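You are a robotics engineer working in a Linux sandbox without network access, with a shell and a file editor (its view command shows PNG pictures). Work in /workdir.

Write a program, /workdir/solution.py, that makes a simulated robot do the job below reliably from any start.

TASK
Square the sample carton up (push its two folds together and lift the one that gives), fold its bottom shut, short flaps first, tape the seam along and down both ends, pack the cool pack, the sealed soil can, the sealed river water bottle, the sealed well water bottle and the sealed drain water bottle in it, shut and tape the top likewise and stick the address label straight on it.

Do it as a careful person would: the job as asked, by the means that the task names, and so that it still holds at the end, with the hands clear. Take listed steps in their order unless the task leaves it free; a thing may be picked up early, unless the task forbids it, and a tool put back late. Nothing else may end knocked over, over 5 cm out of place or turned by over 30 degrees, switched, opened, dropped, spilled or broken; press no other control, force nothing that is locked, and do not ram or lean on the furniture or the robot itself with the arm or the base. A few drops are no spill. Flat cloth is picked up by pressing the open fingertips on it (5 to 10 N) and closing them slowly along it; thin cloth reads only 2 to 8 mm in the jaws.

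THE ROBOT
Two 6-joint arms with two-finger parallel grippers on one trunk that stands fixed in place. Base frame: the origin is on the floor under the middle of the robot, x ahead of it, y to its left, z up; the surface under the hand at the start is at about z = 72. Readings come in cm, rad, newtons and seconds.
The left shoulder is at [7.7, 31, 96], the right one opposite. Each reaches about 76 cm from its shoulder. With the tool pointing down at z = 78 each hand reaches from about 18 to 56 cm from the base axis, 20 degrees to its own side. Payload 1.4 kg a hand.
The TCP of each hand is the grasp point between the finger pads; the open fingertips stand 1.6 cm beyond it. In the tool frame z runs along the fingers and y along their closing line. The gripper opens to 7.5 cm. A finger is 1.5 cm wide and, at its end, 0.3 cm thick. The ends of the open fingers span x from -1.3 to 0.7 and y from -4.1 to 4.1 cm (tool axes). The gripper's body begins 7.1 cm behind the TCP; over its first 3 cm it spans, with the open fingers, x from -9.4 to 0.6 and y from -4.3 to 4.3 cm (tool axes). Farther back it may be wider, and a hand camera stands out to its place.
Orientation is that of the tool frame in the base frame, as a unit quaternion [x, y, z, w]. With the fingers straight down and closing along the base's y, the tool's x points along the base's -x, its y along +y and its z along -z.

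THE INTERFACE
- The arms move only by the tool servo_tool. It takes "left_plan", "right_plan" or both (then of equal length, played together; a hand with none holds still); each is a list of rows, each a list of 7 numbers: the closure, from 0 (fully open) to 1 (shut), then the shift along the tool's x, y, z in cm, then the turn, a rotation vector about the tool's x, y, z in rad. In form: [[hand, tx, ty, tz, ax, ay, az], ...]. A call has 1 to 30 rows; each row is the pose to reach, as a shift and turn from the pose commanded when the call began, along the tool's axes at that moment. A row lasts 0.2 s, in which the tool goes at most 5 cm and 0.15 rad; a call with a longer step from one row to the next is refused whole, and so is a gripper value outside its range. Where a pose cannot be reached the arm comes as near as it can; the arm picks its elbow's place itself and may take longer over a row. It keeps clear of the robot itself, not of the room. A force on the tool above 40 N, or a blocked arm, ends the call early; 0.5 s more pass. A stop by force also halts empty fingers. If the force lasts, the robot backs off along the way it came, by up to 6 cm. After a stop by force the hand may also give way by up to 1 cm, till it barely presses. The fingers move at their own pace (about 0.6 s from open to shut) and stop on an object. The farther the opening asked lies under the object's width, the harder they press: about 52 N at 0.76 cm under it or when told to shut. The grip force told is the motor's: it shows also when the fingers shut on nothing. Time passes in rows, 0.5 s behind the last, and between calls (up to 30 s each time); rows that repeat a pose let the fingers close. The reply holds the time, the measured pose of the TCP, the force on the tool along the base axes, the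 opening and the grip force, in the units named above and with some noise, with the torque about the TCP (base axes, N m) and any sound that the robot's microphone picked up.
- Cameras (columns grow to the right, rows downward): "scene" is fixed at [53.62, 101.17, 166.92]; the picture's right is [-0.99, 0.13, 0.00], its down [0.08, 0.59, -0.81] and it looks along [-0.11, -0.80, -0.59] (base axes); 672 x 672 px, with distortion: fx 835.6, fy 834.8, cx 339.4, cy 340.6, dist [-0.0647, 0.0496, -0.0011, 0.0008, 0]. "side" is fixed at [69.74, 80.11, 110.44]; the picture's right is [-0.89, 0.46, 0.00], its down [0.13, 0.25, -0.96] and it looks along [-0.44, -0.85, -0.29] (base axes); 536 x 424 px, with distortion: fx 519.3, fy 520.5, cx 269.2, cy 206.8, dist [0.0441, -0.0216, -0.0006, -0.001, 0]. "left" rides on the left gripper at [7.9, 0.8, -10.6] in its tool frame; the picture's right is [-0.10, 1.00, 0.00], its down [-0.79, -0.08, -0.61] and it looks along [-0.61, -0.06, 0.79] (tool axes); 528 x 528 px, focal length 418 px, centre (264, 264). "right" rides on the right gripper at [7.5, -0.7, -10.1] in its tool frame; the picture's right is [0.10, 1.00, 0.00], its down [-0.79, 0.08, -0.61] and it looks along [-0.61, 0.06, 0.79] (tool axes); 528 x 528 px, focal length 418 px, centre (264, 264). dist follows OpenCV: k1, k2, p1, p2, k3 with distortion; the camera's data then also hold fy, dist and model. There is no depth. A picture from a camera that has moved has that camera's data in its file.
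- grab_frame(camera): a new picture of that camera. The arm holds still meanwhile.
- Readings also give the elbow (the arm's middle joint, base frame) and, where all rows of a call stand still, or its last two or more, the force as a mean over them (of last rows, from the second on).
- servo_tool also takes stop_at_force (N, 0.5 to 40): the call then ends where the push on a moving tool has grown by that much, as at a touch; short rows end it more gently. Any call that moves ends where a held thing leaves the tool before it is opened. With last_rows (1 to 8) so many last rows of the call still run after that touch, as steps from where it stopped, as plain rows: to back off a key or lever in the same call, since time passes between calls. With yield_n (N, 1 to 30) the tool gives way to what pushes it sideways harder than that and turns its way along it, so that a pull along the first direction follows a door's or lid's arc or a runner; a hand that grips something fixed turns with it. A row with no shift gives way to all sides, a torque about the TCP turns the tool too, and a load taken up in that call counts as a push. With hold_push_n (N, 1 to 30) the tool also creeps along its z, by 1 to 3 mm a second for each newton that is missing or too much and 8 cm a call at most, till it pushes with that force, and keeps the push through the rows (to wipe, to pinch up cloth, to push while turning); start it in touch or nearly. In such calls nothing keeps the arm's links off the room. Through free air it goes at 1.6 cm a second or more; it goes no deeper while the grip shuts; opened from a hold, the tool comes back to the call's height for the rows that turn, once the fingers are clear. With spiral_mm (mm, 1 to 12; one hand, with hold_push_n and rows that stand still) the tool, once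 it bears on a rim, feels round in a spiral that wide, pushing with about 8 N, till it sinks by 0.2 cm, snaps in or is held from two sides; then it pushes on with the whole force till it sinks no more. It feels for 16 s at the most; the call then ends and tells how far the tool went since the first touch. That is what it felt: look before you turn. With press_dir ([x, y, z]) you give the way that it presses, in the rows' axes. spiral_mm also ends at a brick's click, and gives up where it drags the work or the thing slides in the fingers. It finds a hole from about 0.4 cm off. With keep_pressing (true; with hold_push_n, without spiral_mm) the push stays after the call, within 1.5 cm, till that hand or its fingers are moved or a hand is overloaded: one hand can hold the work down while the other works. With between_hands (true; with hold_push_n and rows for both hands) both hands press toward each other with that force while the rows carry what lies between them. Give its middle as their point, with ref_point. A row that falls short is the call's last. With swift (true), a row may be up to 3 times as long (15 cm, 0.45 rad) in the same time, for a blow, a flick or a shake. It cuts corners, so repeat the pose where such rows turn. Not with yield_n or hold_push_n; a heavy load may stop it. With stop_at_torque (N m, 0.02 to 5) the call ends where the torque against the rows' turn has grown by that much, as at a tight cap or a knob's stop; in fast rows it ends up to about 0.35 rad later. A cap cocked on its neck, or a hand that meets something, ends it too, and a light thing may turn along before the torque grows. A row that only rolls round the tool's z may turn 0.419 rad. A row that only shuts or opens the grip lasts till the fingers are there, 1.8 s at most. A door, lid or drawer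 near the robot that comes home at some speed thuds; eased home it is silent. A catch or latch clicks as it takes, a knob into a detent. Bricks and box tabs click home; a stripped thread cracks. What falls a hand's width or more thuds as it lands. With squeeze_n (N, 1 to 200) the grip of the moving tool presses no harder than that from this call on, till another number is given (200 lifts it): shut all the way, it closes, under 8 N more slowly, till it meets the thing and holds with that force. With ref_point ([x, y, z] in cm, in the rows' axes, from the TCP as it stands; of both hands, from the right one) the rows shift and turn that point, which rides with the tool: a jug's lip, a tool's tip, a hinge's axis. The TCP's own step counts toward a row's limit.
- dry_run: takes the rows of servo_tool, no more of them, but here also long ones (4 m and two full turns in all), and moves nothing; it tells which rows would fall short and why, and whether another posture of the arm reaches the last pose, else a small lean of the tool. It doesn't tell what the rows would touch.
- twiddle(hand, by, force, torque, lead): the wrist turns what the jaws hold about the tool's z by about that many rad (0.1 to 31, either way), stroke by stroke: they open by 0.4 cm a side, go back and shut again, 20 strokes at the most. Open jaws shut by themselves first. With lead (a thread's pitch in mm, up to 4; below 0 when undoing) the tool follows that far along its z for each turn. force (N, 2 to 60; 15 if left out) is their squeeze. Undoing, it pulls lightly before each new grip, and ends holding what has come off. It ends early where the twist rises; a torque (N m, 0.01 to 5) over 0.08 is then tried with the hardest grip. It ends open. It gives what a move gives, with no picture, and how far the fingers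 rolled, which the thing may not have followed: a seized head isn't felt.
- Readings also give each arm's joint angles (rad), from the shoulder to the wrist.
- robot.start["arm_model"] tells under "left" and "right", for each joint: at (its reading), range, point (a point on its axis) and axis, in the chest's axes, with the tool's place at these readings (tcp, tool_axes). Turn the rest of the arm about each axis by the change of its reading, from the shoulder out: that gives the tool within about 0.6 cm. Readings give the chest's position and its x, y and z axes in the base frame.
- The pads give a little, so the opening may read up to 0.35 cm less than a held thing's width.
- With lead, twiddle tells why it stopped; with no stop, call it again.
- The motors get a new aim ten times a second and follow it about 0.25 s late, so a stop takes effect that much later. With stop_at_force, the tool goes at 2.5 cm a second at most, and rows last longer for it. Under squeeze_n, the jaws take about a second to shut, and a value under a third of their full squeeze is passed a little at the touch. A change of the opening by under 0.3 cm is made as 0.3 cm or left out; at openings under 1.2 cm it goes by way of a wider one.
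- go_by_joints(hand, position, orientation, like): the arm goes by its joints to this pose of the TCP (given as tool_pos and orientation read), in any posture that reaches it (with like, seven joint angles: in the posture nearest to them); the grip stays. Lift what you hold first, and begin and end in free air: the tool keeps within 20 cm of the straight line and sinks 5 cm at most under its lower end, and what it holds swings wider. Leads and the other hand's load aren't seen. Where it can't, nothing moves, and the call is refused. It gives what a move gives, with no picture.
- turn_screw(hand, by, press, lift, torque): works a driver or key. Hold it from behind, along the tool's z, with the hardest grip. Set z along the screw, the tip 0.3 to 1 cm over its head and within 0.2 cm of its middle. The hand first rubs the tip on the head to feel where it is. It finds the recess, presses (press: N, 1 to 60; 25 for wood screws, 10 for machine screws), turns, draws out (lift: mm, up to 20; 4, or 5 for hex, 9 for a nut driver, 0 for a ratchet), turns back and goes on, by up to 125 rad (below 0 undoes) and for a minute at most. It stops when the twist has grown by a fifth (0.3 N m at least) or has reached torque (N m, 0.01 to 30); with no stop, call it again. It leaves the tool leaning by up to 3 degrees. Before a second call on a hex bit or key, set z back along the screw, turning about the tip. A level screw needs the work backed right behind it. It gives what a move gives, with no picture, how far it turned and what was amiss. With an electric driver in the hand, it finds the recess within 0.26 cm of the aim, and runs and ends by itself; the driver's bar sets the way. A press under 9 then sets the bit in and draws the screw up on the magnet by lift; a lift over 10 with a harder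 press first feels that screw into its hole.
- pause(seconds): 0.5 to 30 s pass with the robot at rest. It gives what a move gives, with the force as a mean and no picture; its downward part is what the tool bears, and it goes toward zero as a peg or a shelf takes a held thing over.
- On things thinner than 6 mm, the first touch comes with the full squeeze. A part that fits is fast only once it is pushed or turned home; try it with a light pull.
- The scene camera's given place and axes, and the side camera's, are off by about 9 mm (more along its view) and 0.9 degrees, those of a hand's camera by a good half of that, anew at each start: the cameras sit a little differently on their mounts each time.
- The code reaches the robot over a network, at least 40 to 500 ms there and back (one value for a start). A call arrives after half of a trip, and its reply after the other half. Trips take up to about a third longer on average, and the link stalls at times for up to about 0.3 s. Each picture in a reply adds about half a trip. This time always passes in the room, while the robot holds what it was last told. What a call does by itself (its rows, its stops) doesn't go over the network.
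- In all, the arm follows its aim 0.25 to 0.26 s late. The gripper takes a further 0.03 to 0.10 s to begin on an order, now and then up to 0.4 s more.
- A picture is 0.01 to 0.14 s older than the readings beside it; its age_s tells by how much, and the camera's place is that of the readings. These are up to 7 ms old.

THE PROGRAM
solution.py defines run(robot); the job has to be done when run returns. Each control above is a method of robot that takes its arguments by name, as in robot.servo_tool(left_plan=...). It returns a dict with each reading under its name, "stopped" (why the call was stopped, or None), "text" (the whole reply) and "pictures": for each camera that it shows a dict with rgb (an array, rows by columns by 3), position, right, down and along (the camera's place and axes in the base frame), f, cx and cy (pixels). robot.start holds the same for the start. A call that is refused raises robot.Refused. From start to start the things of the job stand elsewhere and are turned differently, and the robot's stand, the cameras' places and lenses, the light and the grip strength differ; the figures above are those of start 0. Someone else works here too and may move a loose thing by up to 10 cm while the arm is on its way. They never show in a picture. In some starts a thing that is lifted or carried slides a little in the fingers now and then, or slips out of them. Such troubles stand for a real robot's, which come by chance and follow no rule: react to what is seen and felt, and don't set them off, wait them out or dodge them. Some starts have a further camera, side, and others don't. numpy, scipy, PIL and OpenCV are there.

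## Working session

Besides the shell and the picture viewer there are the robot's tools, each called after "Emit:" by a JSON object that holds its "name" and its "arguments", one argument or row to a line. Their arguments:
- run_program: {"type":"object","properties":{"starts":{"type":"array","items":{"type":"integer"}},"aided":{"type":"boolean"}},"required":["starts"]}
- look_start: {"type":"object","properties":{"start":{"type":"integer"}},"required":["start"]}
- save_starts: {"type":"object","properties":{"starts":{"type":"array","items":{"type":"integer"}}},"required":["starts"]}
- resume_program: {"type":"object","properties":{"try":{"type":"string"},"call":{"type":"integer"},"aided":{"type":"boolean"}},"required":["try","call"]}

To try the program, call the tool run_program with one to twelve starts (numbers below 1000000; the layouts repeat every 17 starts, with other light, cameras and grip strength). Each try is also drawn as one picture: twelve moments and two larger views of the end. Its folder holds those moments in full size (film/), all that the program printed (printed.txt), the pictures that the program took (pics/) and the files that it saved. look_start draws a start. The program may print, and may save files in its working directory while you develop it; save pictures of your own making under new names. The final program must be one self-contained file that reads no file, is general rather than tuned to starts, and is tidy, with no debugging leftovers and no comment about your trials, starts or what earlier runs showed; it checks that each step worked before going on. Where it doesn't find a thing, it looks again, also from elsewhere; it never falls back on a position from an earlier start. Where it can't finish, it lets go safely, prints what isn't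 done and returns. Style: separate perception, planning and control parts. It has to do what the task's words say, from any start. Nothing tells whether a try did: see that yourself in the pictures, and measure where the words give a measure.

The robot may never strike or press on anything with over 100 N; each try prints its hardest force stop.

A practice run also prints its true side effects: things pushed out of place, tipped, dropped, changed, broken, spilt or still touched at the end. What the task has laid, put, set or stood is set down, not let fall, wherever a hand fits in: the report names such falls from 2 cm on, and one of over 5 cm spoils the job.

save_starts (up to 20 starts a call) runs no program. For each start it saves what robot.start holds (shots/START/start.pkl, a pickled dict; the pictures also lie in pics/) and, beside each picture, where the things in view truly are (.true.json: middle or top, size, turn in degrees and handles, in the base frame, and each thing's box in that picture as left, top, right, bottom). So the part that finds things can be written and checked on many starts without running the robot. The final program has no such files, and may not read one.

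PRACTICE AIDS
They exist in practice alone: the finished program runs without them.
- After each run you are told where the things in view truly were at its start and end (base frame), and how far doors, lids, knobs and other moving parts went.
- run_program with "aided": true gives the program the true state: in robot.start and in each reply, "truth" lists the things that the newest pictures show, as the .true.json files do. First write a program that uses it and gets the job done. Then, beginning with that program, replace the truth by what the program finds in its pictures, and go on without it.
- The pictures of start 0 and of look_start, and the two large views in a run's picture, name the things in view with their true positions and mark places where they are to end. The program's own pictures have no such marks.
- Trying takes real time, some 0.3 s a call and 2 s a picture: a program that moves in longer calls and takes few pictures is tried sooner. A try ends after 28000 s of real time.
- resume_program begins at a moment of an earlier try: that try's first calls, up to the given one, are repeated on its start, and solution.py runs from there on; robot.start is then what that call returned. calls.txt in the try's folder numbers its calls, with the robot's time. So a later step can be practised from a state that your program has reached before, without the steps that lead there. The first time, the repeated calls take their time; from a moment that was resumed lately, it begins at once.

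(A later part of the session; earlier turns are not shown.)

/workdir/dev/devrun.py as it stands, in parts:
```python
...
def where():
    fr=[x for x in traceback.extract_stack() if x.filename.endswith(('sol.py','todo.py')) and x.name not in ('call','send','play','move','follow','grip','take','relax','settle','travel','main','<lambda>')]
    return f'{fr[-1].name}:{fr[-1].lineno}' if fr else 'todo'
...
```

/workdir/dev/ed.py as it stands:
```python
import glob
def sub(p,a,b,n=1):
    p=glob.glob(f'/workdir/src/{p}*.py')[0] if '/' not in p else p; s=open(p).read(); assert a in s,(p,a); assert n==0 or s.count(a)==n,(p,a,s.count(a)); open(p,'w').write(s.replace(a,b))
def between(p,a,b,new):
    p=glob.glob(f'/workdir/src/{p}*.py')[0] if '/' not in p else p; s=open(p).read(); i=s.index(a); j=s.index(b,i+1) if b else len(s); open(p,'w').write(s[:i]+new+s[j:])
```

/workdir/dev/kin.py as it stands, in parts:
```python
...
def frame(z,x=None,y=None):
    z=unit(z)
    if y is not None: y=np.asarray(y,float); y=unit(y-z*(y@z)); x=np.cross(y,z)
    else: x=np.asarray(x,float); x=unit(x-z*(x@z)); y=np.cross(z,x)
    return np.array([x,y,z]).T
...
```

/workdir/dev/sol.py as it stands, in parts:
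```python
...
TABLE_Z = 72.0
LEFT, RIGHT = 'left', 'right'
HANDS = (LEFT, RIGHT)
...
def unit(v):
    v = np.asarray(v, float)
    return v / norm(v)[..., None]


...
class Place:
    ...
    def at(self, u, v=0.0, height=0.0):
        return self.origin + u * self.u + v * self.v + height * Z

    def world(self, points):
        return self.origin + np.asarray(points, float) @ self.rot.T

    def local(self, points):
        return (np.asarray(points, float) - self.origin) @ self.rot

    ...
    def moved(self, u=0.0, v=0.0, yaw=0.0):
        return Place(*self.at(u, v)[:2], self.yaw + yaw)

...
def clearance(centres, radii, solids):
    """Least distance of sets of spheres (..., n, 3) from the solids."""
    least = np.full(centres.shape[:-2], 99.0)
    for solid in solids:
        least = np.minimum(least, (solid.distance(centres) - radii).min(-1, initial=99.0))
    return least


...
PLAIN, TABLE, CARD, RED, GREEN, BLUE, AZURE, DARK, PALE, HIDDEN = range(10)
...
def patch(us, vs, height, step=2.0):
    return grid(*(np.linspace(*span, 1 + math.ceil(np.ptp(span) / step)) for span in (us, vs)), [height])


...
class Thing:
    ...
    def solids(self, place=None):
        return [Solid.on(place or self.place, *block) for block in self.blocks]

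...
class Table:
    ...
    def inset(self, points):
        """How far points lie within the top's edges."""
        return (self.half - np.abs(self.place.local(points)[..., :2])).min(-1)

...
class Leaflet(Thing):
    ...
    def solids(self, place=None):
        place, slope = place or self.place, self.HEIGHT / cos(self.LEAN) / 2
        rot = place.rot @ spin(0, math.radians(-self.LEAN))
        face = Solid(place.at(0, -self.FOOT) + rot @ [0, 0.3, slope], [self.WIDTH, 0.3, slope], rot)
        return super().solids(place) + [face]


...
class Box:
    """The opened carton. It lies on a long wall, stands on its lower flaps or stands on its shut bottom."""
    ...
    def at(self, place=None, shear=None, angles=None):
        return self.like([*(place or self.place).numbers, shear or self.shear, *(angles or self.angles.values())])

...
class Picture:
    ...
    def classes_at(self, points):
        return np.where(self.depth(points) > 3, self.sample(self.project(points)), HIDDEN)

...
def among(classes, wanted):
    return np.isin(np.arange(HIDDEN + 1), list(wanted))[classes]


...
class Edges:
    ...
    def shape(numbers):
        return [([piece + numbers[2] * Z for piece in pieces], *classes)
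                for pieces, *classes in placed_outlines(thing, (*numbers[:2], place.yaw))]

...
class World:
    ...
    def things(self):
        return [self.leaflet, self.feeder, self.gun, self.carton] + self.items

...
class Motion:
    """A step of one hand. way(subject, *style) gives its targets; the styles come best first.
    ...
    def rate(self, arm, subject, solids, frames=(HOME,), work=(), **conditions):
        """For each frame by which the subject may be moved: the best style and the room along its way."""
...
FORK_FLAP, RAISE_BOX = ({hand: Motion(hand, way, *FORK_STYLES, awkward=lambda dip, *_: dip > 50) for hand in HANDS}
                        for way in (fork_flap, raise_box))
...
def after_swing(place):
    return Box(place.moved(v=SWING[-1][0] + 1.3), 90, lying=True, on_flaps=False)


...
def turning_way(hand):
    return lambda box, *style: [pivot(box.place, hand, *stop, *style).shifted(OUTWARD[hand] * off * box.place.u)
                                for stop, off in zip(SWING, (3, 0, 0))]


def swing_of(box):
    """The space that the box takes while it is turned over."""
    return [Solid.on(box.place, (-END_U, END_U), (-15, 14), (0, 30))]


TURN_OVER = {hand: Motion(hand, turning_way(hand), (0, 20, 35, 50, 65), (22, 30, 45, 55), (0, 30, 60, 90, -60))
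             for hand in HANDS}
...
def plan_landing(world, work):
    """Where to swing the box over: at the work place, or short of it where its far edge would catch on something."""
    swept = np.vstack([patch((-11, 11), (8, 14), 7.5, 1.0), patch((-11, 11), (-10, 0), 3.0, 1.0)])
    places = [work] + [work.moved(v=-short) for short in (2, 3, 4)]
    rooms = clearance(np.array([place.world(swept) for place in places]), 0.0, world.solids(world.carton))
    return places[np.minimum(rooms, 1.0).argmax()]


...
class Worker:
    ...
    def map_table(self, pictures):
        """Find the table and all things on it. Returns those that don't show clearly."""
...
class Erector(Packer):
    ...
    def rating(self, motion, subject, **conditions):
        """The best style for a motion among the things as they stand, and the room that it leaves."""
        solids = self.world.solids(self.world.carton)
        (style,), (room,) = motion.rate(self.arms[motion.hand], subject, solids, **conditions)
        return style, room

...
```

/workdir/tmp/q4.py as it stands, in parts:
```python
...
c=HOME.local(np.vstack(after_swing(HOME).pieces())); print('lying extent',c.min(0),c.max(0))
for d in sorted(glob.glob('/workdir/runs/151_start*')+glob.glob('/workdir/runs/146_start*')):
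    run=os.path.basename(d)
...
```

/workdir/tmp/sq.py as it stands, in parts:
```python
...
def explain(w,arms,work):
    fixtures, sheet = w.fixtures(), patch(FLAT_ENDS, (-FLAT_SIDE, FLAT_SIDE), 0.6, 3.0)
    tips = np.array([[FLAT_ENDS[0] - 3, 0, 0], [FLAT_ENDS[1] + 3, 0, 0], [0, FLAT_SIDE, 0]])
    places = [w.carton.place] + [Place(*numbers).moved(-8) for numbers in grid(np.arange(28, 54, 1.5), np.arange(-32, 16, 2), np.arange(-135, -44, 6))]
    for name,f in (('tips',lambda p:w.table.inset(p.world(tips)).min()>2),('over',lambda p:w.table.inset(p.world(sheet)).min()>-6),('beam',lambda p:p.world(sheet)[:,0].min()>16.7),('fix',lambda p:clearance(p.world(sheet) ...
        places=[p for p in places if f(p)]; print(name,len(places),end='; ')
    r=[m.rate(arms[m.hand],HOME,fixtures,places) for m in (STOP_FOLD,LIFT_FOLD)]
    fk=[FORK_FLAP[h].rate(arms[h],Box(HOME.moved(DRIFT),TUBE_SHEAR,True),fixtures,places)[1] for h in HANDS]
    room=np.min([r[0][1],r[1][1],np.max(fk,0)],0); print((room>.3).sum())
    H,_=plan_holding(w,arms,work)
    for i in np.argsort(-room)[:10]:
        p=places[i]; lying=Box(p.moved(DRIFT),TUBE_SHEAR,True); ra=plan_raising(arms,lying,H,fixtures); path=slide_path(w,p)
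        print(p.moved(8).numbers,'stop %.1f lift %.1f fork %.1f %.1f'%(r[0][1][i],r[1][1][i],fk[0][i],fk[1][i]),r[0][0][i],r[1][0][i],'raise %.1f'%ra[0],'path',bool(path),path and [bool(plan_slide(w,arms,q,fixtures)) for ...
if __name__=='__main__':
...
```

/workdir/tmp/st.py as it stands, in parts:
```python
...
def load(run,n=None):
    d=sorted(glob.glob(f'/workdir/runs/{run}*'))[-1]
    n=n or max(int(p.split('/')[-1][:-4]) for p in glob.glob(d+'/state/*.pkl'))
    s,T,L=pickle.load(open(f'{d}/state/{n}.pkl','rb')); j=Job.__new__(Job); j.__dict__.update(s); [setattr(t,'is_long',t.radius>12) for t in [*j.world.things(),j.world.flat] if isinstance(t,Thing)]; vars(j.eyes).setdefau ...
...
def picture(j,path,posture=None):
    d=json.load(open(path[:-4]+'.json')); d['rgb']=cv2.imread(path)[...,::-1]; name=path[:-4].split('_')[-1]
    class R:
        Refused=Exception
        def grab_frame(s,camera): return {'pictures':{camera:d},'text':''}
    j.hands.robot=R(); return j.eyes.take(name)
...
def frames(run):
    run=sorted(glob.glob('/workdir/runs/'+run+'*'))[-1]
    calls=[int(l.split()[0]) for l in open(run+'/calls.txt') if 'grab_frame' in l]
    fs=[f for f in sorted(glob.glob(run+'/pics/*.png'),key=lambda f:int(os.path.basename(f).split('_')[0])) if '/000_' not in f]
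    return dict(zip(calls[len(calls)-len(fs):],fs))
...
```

View /workdir/tmp/z.png

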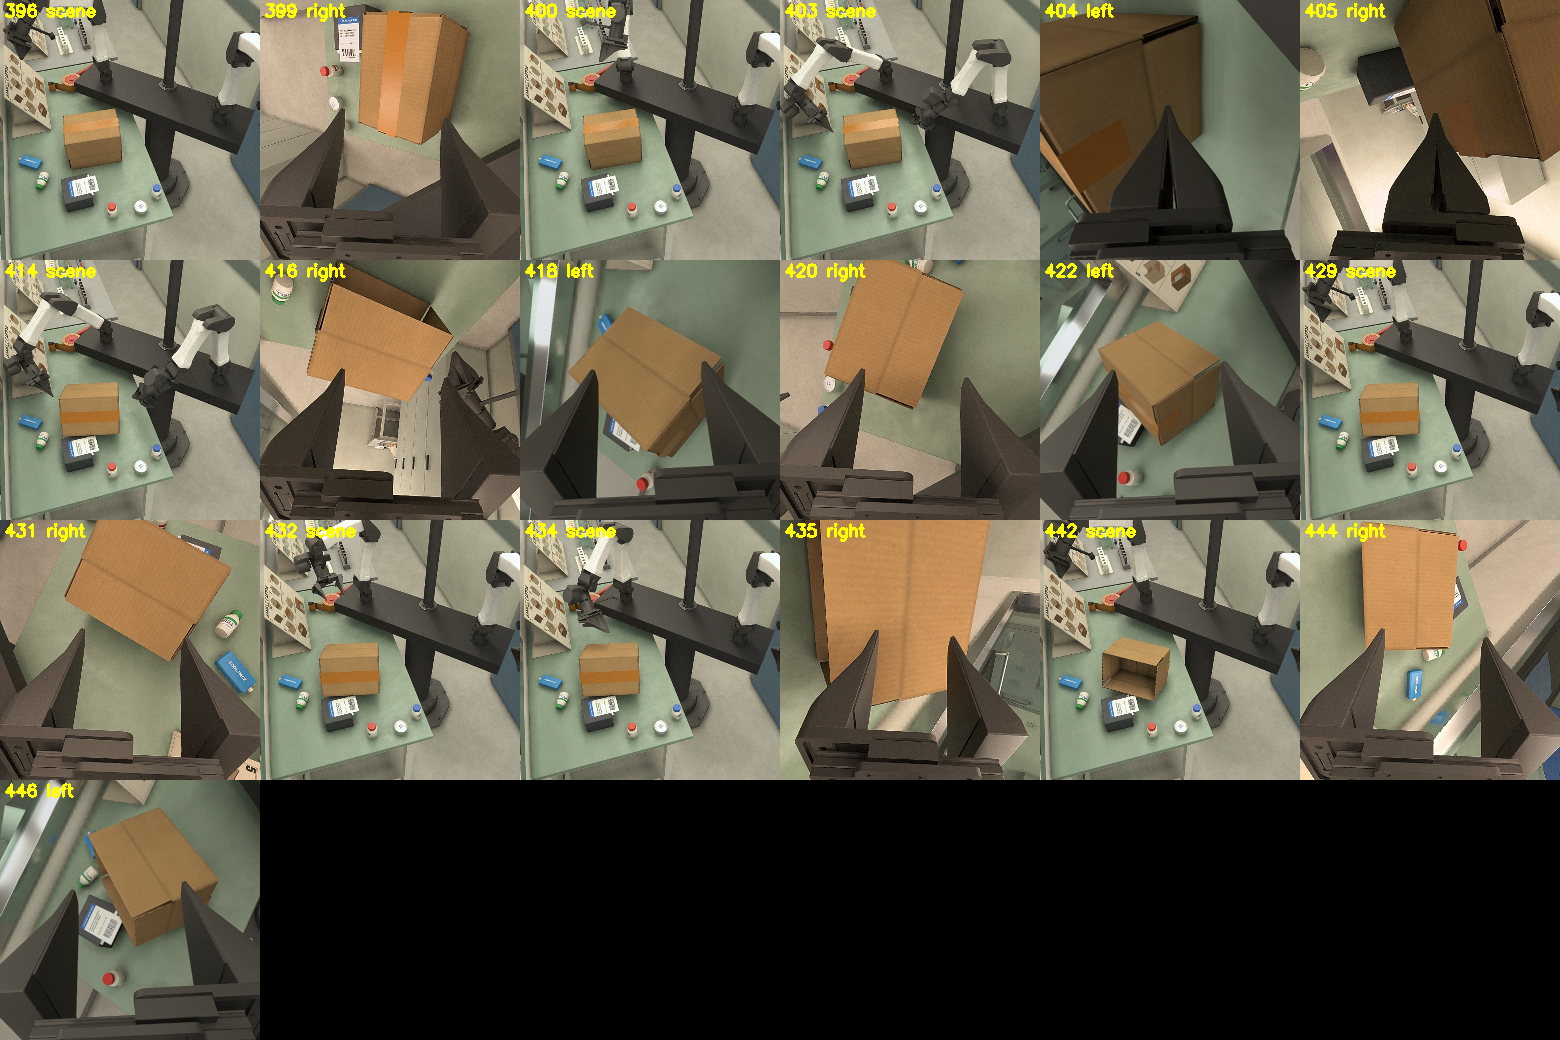

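```bash
cd /workdir/dev; python3 - <<'EOF'
from ed import *
sub('g_layout','''    swept = np.vstack([patch((-11, 11), (8, 14), 7.5, 1.0), patch((-11, 11), (-10, 0), 3.0, 1.0)])
    places = [work] + [work.moved(v=-short) for short in (2, 3, 4)]
    rooms = clearance(np.array([place.world(swept) for place in places]), 0.0, world.solids(world.carton))
    return places[np.minimum(rooms, 1.0).argmax()]
''','''    places, solids = [work] + [work.moved(v=-short) for short in (2, 3, 4, 5)], world.solids(world.carton)
    far, near = (clearance(np.array([place.world(points) for place in places]), 0.0, solids)
                 for points in (patch((-11, 11), (8, 14), 7.5, 1.0), patch((-11, 11), (-10, 0), 3.0, 1.0)))
    return places[np.minimum(np.minimum(far, 5.0), 3 * near).argmax()]
''')
EOF
./build >/dev/null; cd ..; cat > tmp/q5.py <<'EOF'
import sys; sys.path.insert(0,'/workdir/tmp')
from st import *
for d in sorted(glob.glob('/workdir/runs/151_start*')+glob.glob('/workdir/runs/146_start*')):
    run=os.path.basename(d)
    cps=sorted(int(p.split('/')[-1][:-4]) for p in glob.glob(d+'/state/*.pkl'))
    for cp in cps:
        j,T=load(run,cp)
        if j.steps_done==7: break
    else: continue
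    n=int(run.split('start')[1].split('_')[0])
    l=plan_landing(j.world,j.work); box=j.world.carton; b2=box.at(l); so=j.world.solids(box)
    r=[]
    for h in HANDS:
        s,room=j.rating(TURN_OVER[h],box,work=swing_of(box))
        m=Motion(h,turning_way(h),*[(x,) for x in s])
        r+=[room,m.rate(j.arms[h],b2,so,work=swing_of(b2))[1][0]]
    rr=RAISE_BOX[RIGHT].rate(j.arms[RIGHT],(after_swing(l),Box(j.work.moved(v=1.5),90,on_flaps=False)),so)[1][0]
    print(run[:12],'L%-2d'%(n%17),j.work.local(l.origin)[1].round(),np.array(r),'raise %.1f'%rr,'table %.1f'%j.world.table.inset(l.world(patch((-12,12),(-8,8),0,4))).min())
EOF
cat > tmp/q6.py <<'EOF'
import sys,resource; sys.path.insert(0,'/workdir/tmp')
from st import *
rss=lambda: resource.getrusage(resource.RUSAGE_SELF).ru_maxrss//1024
d=sorted(glob.glob('/workdir/runs/151_start142*'))[-1]
j,T=load('151_start142',min(int(p.split('/')[-1][:-4]) for p in glob.glob(d+'/state/*.pkl')))
print('import',rss())
ps=[picture(j,f) for f in frames('153_start159').values()]
print('pictures',len(ps),rss())
print(j.map_table(ps)); print('map',rss())
EOF
python3 tmp/q5.py & timeout 40 python3 tmp/q6.py 2>&1 | tail -5; wait
```

```text
146_start119 L0  -3.0 [3.9 4.  2.3 2.2] raise 3.4 table 10.0
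146_start120 L1  -5.0 [4.2 2.7 2.3 0.1] raise 3.1 table 11.9
146_start121 L2  -3.0 [4.1 4.  2.7 3.1] raise 3.5 table 4.5
146_start122 L3  -5.0 [3.1 0.8 1.8 1.8] raise 3.6 table 11.6
146_start124 L5  -2.0 [4.2 2.9 3.1 1.6] raise 4.3 table 11.8
146_start126 L7  0.0 [2.7 2.7 3.7 3.7] raise 4.1 table 4.5
146_start127 L8  -3.0 [4.2 4.2 2.  0.8] raise 3.7 table 10.9
146_start128 L9  0.0 [4.2 4.2 3.4 3.4] raise 4.5 table 4.6
146_start129 L10 -3.0 [3.8 2.5 1.8 0.9] raise 4.5 table 12.0
146_start133 L14 -3.0 [4.2 4.2 2.7 2.7] raise 4.1 table 5.5
146_start135 L16 -5.0 [2.9 1.5 2.3 2.3] raise 1.9 table 6.4
151_start137 L1  -5.0 [4.2 2.7 1.8 1.8] raise 3.0 table 12.5
151_start139 L3  -5.0 [2.8 0.6 1.8 1.7] raise 3.4 table 11.9
151_start140 L4  0.0 [4.2 4.2 2.7 3.1] raise 3.0 table 11.1
151_start142 L6  0.0 [4.2 4.2 1.3 2.3] raise 3.8 table 8.0
151_start144 L8  -3.0 [4.2 4.2 2.9 0.8] raise 3.7 table 10.8
151_start148 L12 0.0 [3.7 4.1 1.8 1.8] raise 4.7 table 12.5
151_start150 L14 -3.0 [4.2 4.2 2.3 2.3] raise 4.1 table 5.6
151_start151 L15 0.0 [3.  3.2 3.3 3.3] raise 4.6 table 5.1
151_start152 L16 -5.0 [2.7 2.4 2.7 2.7] raise 1.9 table 6.1
151_start153 L0  -3.0 [4.1 4.2 1.  2.3] raise 3.6 table 10.4
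151_start154 L1  -5.0 [4.2 2.7 2.3 0.1] raise 3.2 table 11.5
151_start155 L2  0.0 [4.  4.2 2.3 2.3] raise 4.8 table 5.6
import 92
pictures 20 161
[<sol.Thing object at 0x7fd0dac3d550>, <sol.Thing object at 0x7fd0da6ed6d0>, <sol.Item object at 0x7fd0da6edbd0>]
map 509
```

```bash
cd /workdir; dev/show map_table; grep -n "^class Survey" -A75 src/d_perception.py | cut -d- -f2-; cat > tmp/q7.py <<'EOF'
import sys,resource,tracemalloc; sys.path.insert(0,'/workdir/tmp')
from st import *
rss=lambda: resource.getrusage(resource.RUSAGE_SELF).ru_maxrss//1024
d=sorted(glob.glob('/workdir/runs/151_start142*'))[-1]
j,T=load('151_start142',min(int(p.split('/')[-1][:-4]) for p in glob.glob(d+'/state/*.pkl')))
ps=[picture(j,f) for f in frames('153_start159').values()]
last=[rss()]
def prof(frame,event,arg):
    if event=='return' and 'sol.py' in frame.f_code.co_filename:
        r=rss()
        if r>last[0]+15: print(frame.f_code.co_name,frame.f_back.f_code.co_name,r); last[0]=r
sys.setprofile(prof)
j.map_table(ps)
sys.setprofile(None)
print([(t.name,t.place and t.place.numbers) for t in j.world.things()])
EOF
timeout 40 python3 tmp/q7.py
```

```text
# j_worker.py
    def map_table(self, pictures):
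        """Find the table and all things on it. Returns those that don't show clearly."""
        world, survey = self.world, Survey(pictures, (35, -5), 90)
        world.table = find_table(survey)
        facing = world.table.place.yaw - 90
        cells = np.dstack([survey.points, np.full(survey.points.shape[:2], TABLE_Z)])
        allowed = world.table.inset(cells) > 0
        turns = {world.leaflet: facing + np.arange(-12, 13, 4), world.carton: facing + np.arange(-90, 90, 5)}
        at_back, doubtful = world.table.place.local(cells)[..., 0] > 0, []
        for thing in [world.leaflet, world.carton, world.feeder, world.gun, *world.bottles, *world.items[:2]]:
            place, score = survey.search(thing, turns.get(thing), allowed & (at_back | (thing is not world.leaflet)))
            thing.place, quality = measure(thing, place, pictures)
            doubtful += [thing] * (not is_clear(score, quality))
            for solid in thing.solids():
                allowed &= solid.distance(cells) > (5 if thing is world.gun else 0)
            if thing is world.gun:
                allowed &= ~under_beam(cells)
        return doubtful
161:class Survey:
    """What a set of pictures shows on level planes over a square of the table."""

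    CELL = 0.4

    def __init__(self, pictures, middle, reach):
        self.pictures, self.planes = pictures, {}
        self.corner, self.size = np.asarray(middle[:2]) - reach, int(2 * reach / self.CELL) + 1
        self.points = self.CELL * np.stack(np.indices((self.size, self.size)), -1) + self.corner

    def votes(self, height, wanted):
        """From -1 to 1 for each cell: whether the pictures show these classes there. Steep views count most."""
        if height not in self.planes:
            points = np.dstack([self.points, np.full(self.points.shape[:2], TABLE_Z + height)])
            classes = np.array([picture.classes_at(points) for picture in self.pictures], np.uint8)
            steepness = np.float32([unit(picture.pos - points)[..., 2] ** 4 for picture in self.pictures])
            weights = steepness * (classes != HIDDEN)
            self.planes[height] = classes, weights / np.maximum(weights.sum(0), 1e-6)
        classes, weights = self.planes[height]
        return np.where(among(classes, wanted), weights, -weights).sum(0)

    def search(self, thing, yaws=None, allowed=None):
        """The place where the thing's pattern fits best, and how well, up to 1."""
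        if yaws is None:
            yaws = np.arange(0, thing.period, 6) if thing.period else [0]
        pad = int(34 / self.CELL)
        maps = [np.pad(self.votes(points[0, 2], wanted), pad) for points, wanted in thing.pattern]
        covered = np.pad(np.float32(under_beam(self.points) & thing.is_long), pad)
        best = None, -1.0
        for yaw in yaws:
            score, hidden = np.zeros((2, self.size, self.size), np.float32)
            for (points, _), votes in zip(thing.pattern, maps):
                shifts = pad + np.rint(points @ spin(2, math.radians(yaw)).T / self.CELL).astype(int)
                windows = [np.s_[i:i + self.size, j:j + self.size] for i, j, _ in shifts]
                score += sum(votes[window] for window in windows) / len(windows)
                hidden += sum(covered[window] for window in windows[::3]) / len(windows[::3])
            score = cv2.blur(score, (3, 3)) / (len(maps) - np.minimum(hidden, 0.35 * len(maps)))
            if allowed is not None:
                score[~allowed] = -1
            cell = np.unravel_index(score.argmax(), score.shape)
            if score[cell] > best[1]:
                best = Place(*self.points[cell], yaw), float(score[cell])
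        return best


# ---- measuring by outline

class Edges:
    """Points on a model's outline, each matched to an edge in a picture."""

    SPACING = 5

    def __init__(self, picture, pieces, inside, outside, reach):
        """pieces: convex sets of points, base frame; reach: how far (cm) to look for the edges."""
        self.picture = picture
        vertices = np.vstack(pieces)
        self.ends, self.shares, self.normals = self.trace(pieces)
        self.expected = len(self.shares)
        pixels = picture.project(self.points(vertices))
        span = int(np.clip(reach * picture.focal[0] / max(picture.depth(vertices.mean(0)), 8), 3, 90))
        steps = np.arange(-span - 6, span + 4)
        classes = picture.sample(pixels[:, None] + steps[:, None] * self.normals[:, None])
        within, beyond = among(classes, inside), among(classes, outside)

        def window(mask, shift):
            return mask[:, 6 + shift:7 + shift + 2 * span]

        found = (window(beyond, 0) & window(beyond, 1) & window(beyond, 2) & ~window(beyond, -1)
                 & (sum(window(within, -k).astype(int) for k in range(1, 7)) >= 3))
        gaps = sum((~window(within, -k)).astype(int) for k in (1, 2))
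        nearest = np.where(found, np.abs(steps[6:-3] - 0.5), 1e3).argmin(1)
        rows = np.arange(len(nearest))
        good = found[rows, nearest]
        offsets = steps[6:-3][nearest] - 0.5 - 0.5 * gaps[rows, nearest]
        self.visible = int((classes[:, span + 2:span + 11] != HIDDEN).all(1).sum())
        self.pixels = (pixels + offsets[:, None] * self.normals)[good]
norm unit 177
among votes 200
among votes 230
votes search 261
votes search 290
among votes 308
votes search 339
among votes 370
votes search 401
among votes 432
votes search 463
among votes 494
[('leaflet', array([  47.6,  -56.1, -136.6])), ('address label', array([-10.2, -41.8,  90. ])), ('tape gun', array([ 20.1, -43.9, 325.2])), ('carton', array([  52.6,  -12.6, -141.2])), ('cool pack', array([50.6, 12.6, 97.5])), ('soil can', array([ 29.1, -63.4,   0. ])), ('river water bottle', array([63.8,  4.5, -0. ])), ('well water bottle', array([73.4,  7.2, -0. ])), ('drain water bottle', array([73.2, 22.5, -0. ]))]
```

```bash
cd /workdir/dev; python3 - <<'EOF'
from ed import *
sub('d_','''        self.pictures, self.planes = pictures, {}
''','''        self.pictures, self.known = pictures, {}
''')
sub('d_','''        if height not in self.planes:
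            points = np.dstack([self.points, np.full(self.points.shape[:2], TABLE_Z + height)])
            classes = np.array([picture.classes_at(points) for picture in self.pictures], np.uint8)
            steepness = np.float32([unit(picture.pos - points)[..., 2] ** 4 for picture in self.pictures])
            weights = steepness * (classes != HIDDEN)
            self.planes[height] = classes, weights / np.maximum(weights.sum(0), 1e-6)
        classes, weights = self.planes[height]
        return np.where(among(classes, wanted), weights, -weights).sum(0)
''','''        question = height, frozenset(wanted)
        if question not in self.known:
            points = np.dstack([self.points, np.full(self.points.shape[:2], TABLE_Z + height)])
            votes, weights = np.zeros((2, self.size, self.size), np.float32)
            for picture in self.pictures:
                classes = picture.classes_at(points)
                weight = np.float32(unit(picture.pos - points)[..., 2] ** 4) * (classes != HIDDEN)
                votes += np.where(among(classes, wanted), weight, -weight)
                weights += weight
            self.known[question] = votes / np.maximum(weights, 1e-6)
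        return self.known[question]
''')
EOF
cd ..; grep -n "planes\|\.votes(" src/*.py; grep -n "^def among" -A4 src/*.py; (time python3 tmp/q7.py | tail -1) 2>&1 | grep -v "^$\|user\|sys"; dev/build >/dev/null; (time python3 tmp/q7.py) 2>&1 | grep -v "^$\|user\|sys"
```

```text
src/b_things.py:192:HALF_LENGTH, HALF_WIDTH, BOARD = 11.7, 8.18, 0.36                   # of the walls' middle planes
src/d_perception.py:162:    """What a set of pictures shows on level planes over a square of the table."""
src/d_perception.py:190:        maps = [np.pad(self.votes(points[0, 2], wanted), pad) for points, wanted in thing.pattern]
src/d_perception.py:417:    green = cv2.morphologyEx((survey.votes(0.0, {TABLE}) > 0.3).astype(np.uint8), cv2.MORPH_OPEN, np.ones((5, 5)))
src/d_perception.py:89:def among(classes, wanted):
src/d_perception.py-90-    return np.isin(np.arange(HIDDEN + 1), list(wanted))[classes]
src/d_perception.py-91-
src/d_perception.py-92-
src/d_perception.py-93-BEAM_BALLS = patch((-6, 13.7), (-41.3, 41.3), 82.4, 3.0)
[('leaflet', array([  47.6,  -56.1, -136.6])), ('address label', array([-10.2, -41.8,  90. ])), ('tape gun', array([ 20.1, -43.9, 325.2])), ('carton', array([  52.6,  -12.6, -141.2])), ('cool pack', array([50.6, 12.6, 97.5])), ('soil can', array([ 29.1, -63.4,   0. ])), ('river water bottle', array([63.8,  4.5, -0. ])), ('well water bottle', array([73.4,  7.2, -0. ])), ('drain water bottle', array([73.2, 22.5, -0. ]))]
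real	0m8.896s
project classes_at 177
[('leaflet', array([  47.6,  -56.1, -136.6])), ('address label', array([-10.2, -41.8,  90. ])), ('tape gun', array([ 20.1, -43.9, 325.2])), ('carton', array([  52.6,  -12.6, -141.2])), ('cool pack', array([50.6, 12.6, 97.5])), ('soil can', array([ 29.1, -63.4,   0. ])), ('river water bottle', array([63.8,  4.5, -0. ])), ('well water bottle', array([73.4,  7.2, -0. ])), ('drain water bottle', array([73.2, 22.5, -0. ]))]
real	0m11.691s
```

```bash
cd /workdir; dev/build final; awk 'length>120' solution.py; python3 -c "import solution; print('ok')"; cp solution.py tmp/solution_154.py; rm -rf tmp/src_154; cp -r src tmp/src_154; diff tmp/solution_153.py solution.py | wc -l; tail -3 solution.py
```

```text
ok
35

def run(robot):
    Job(robot).run()
```

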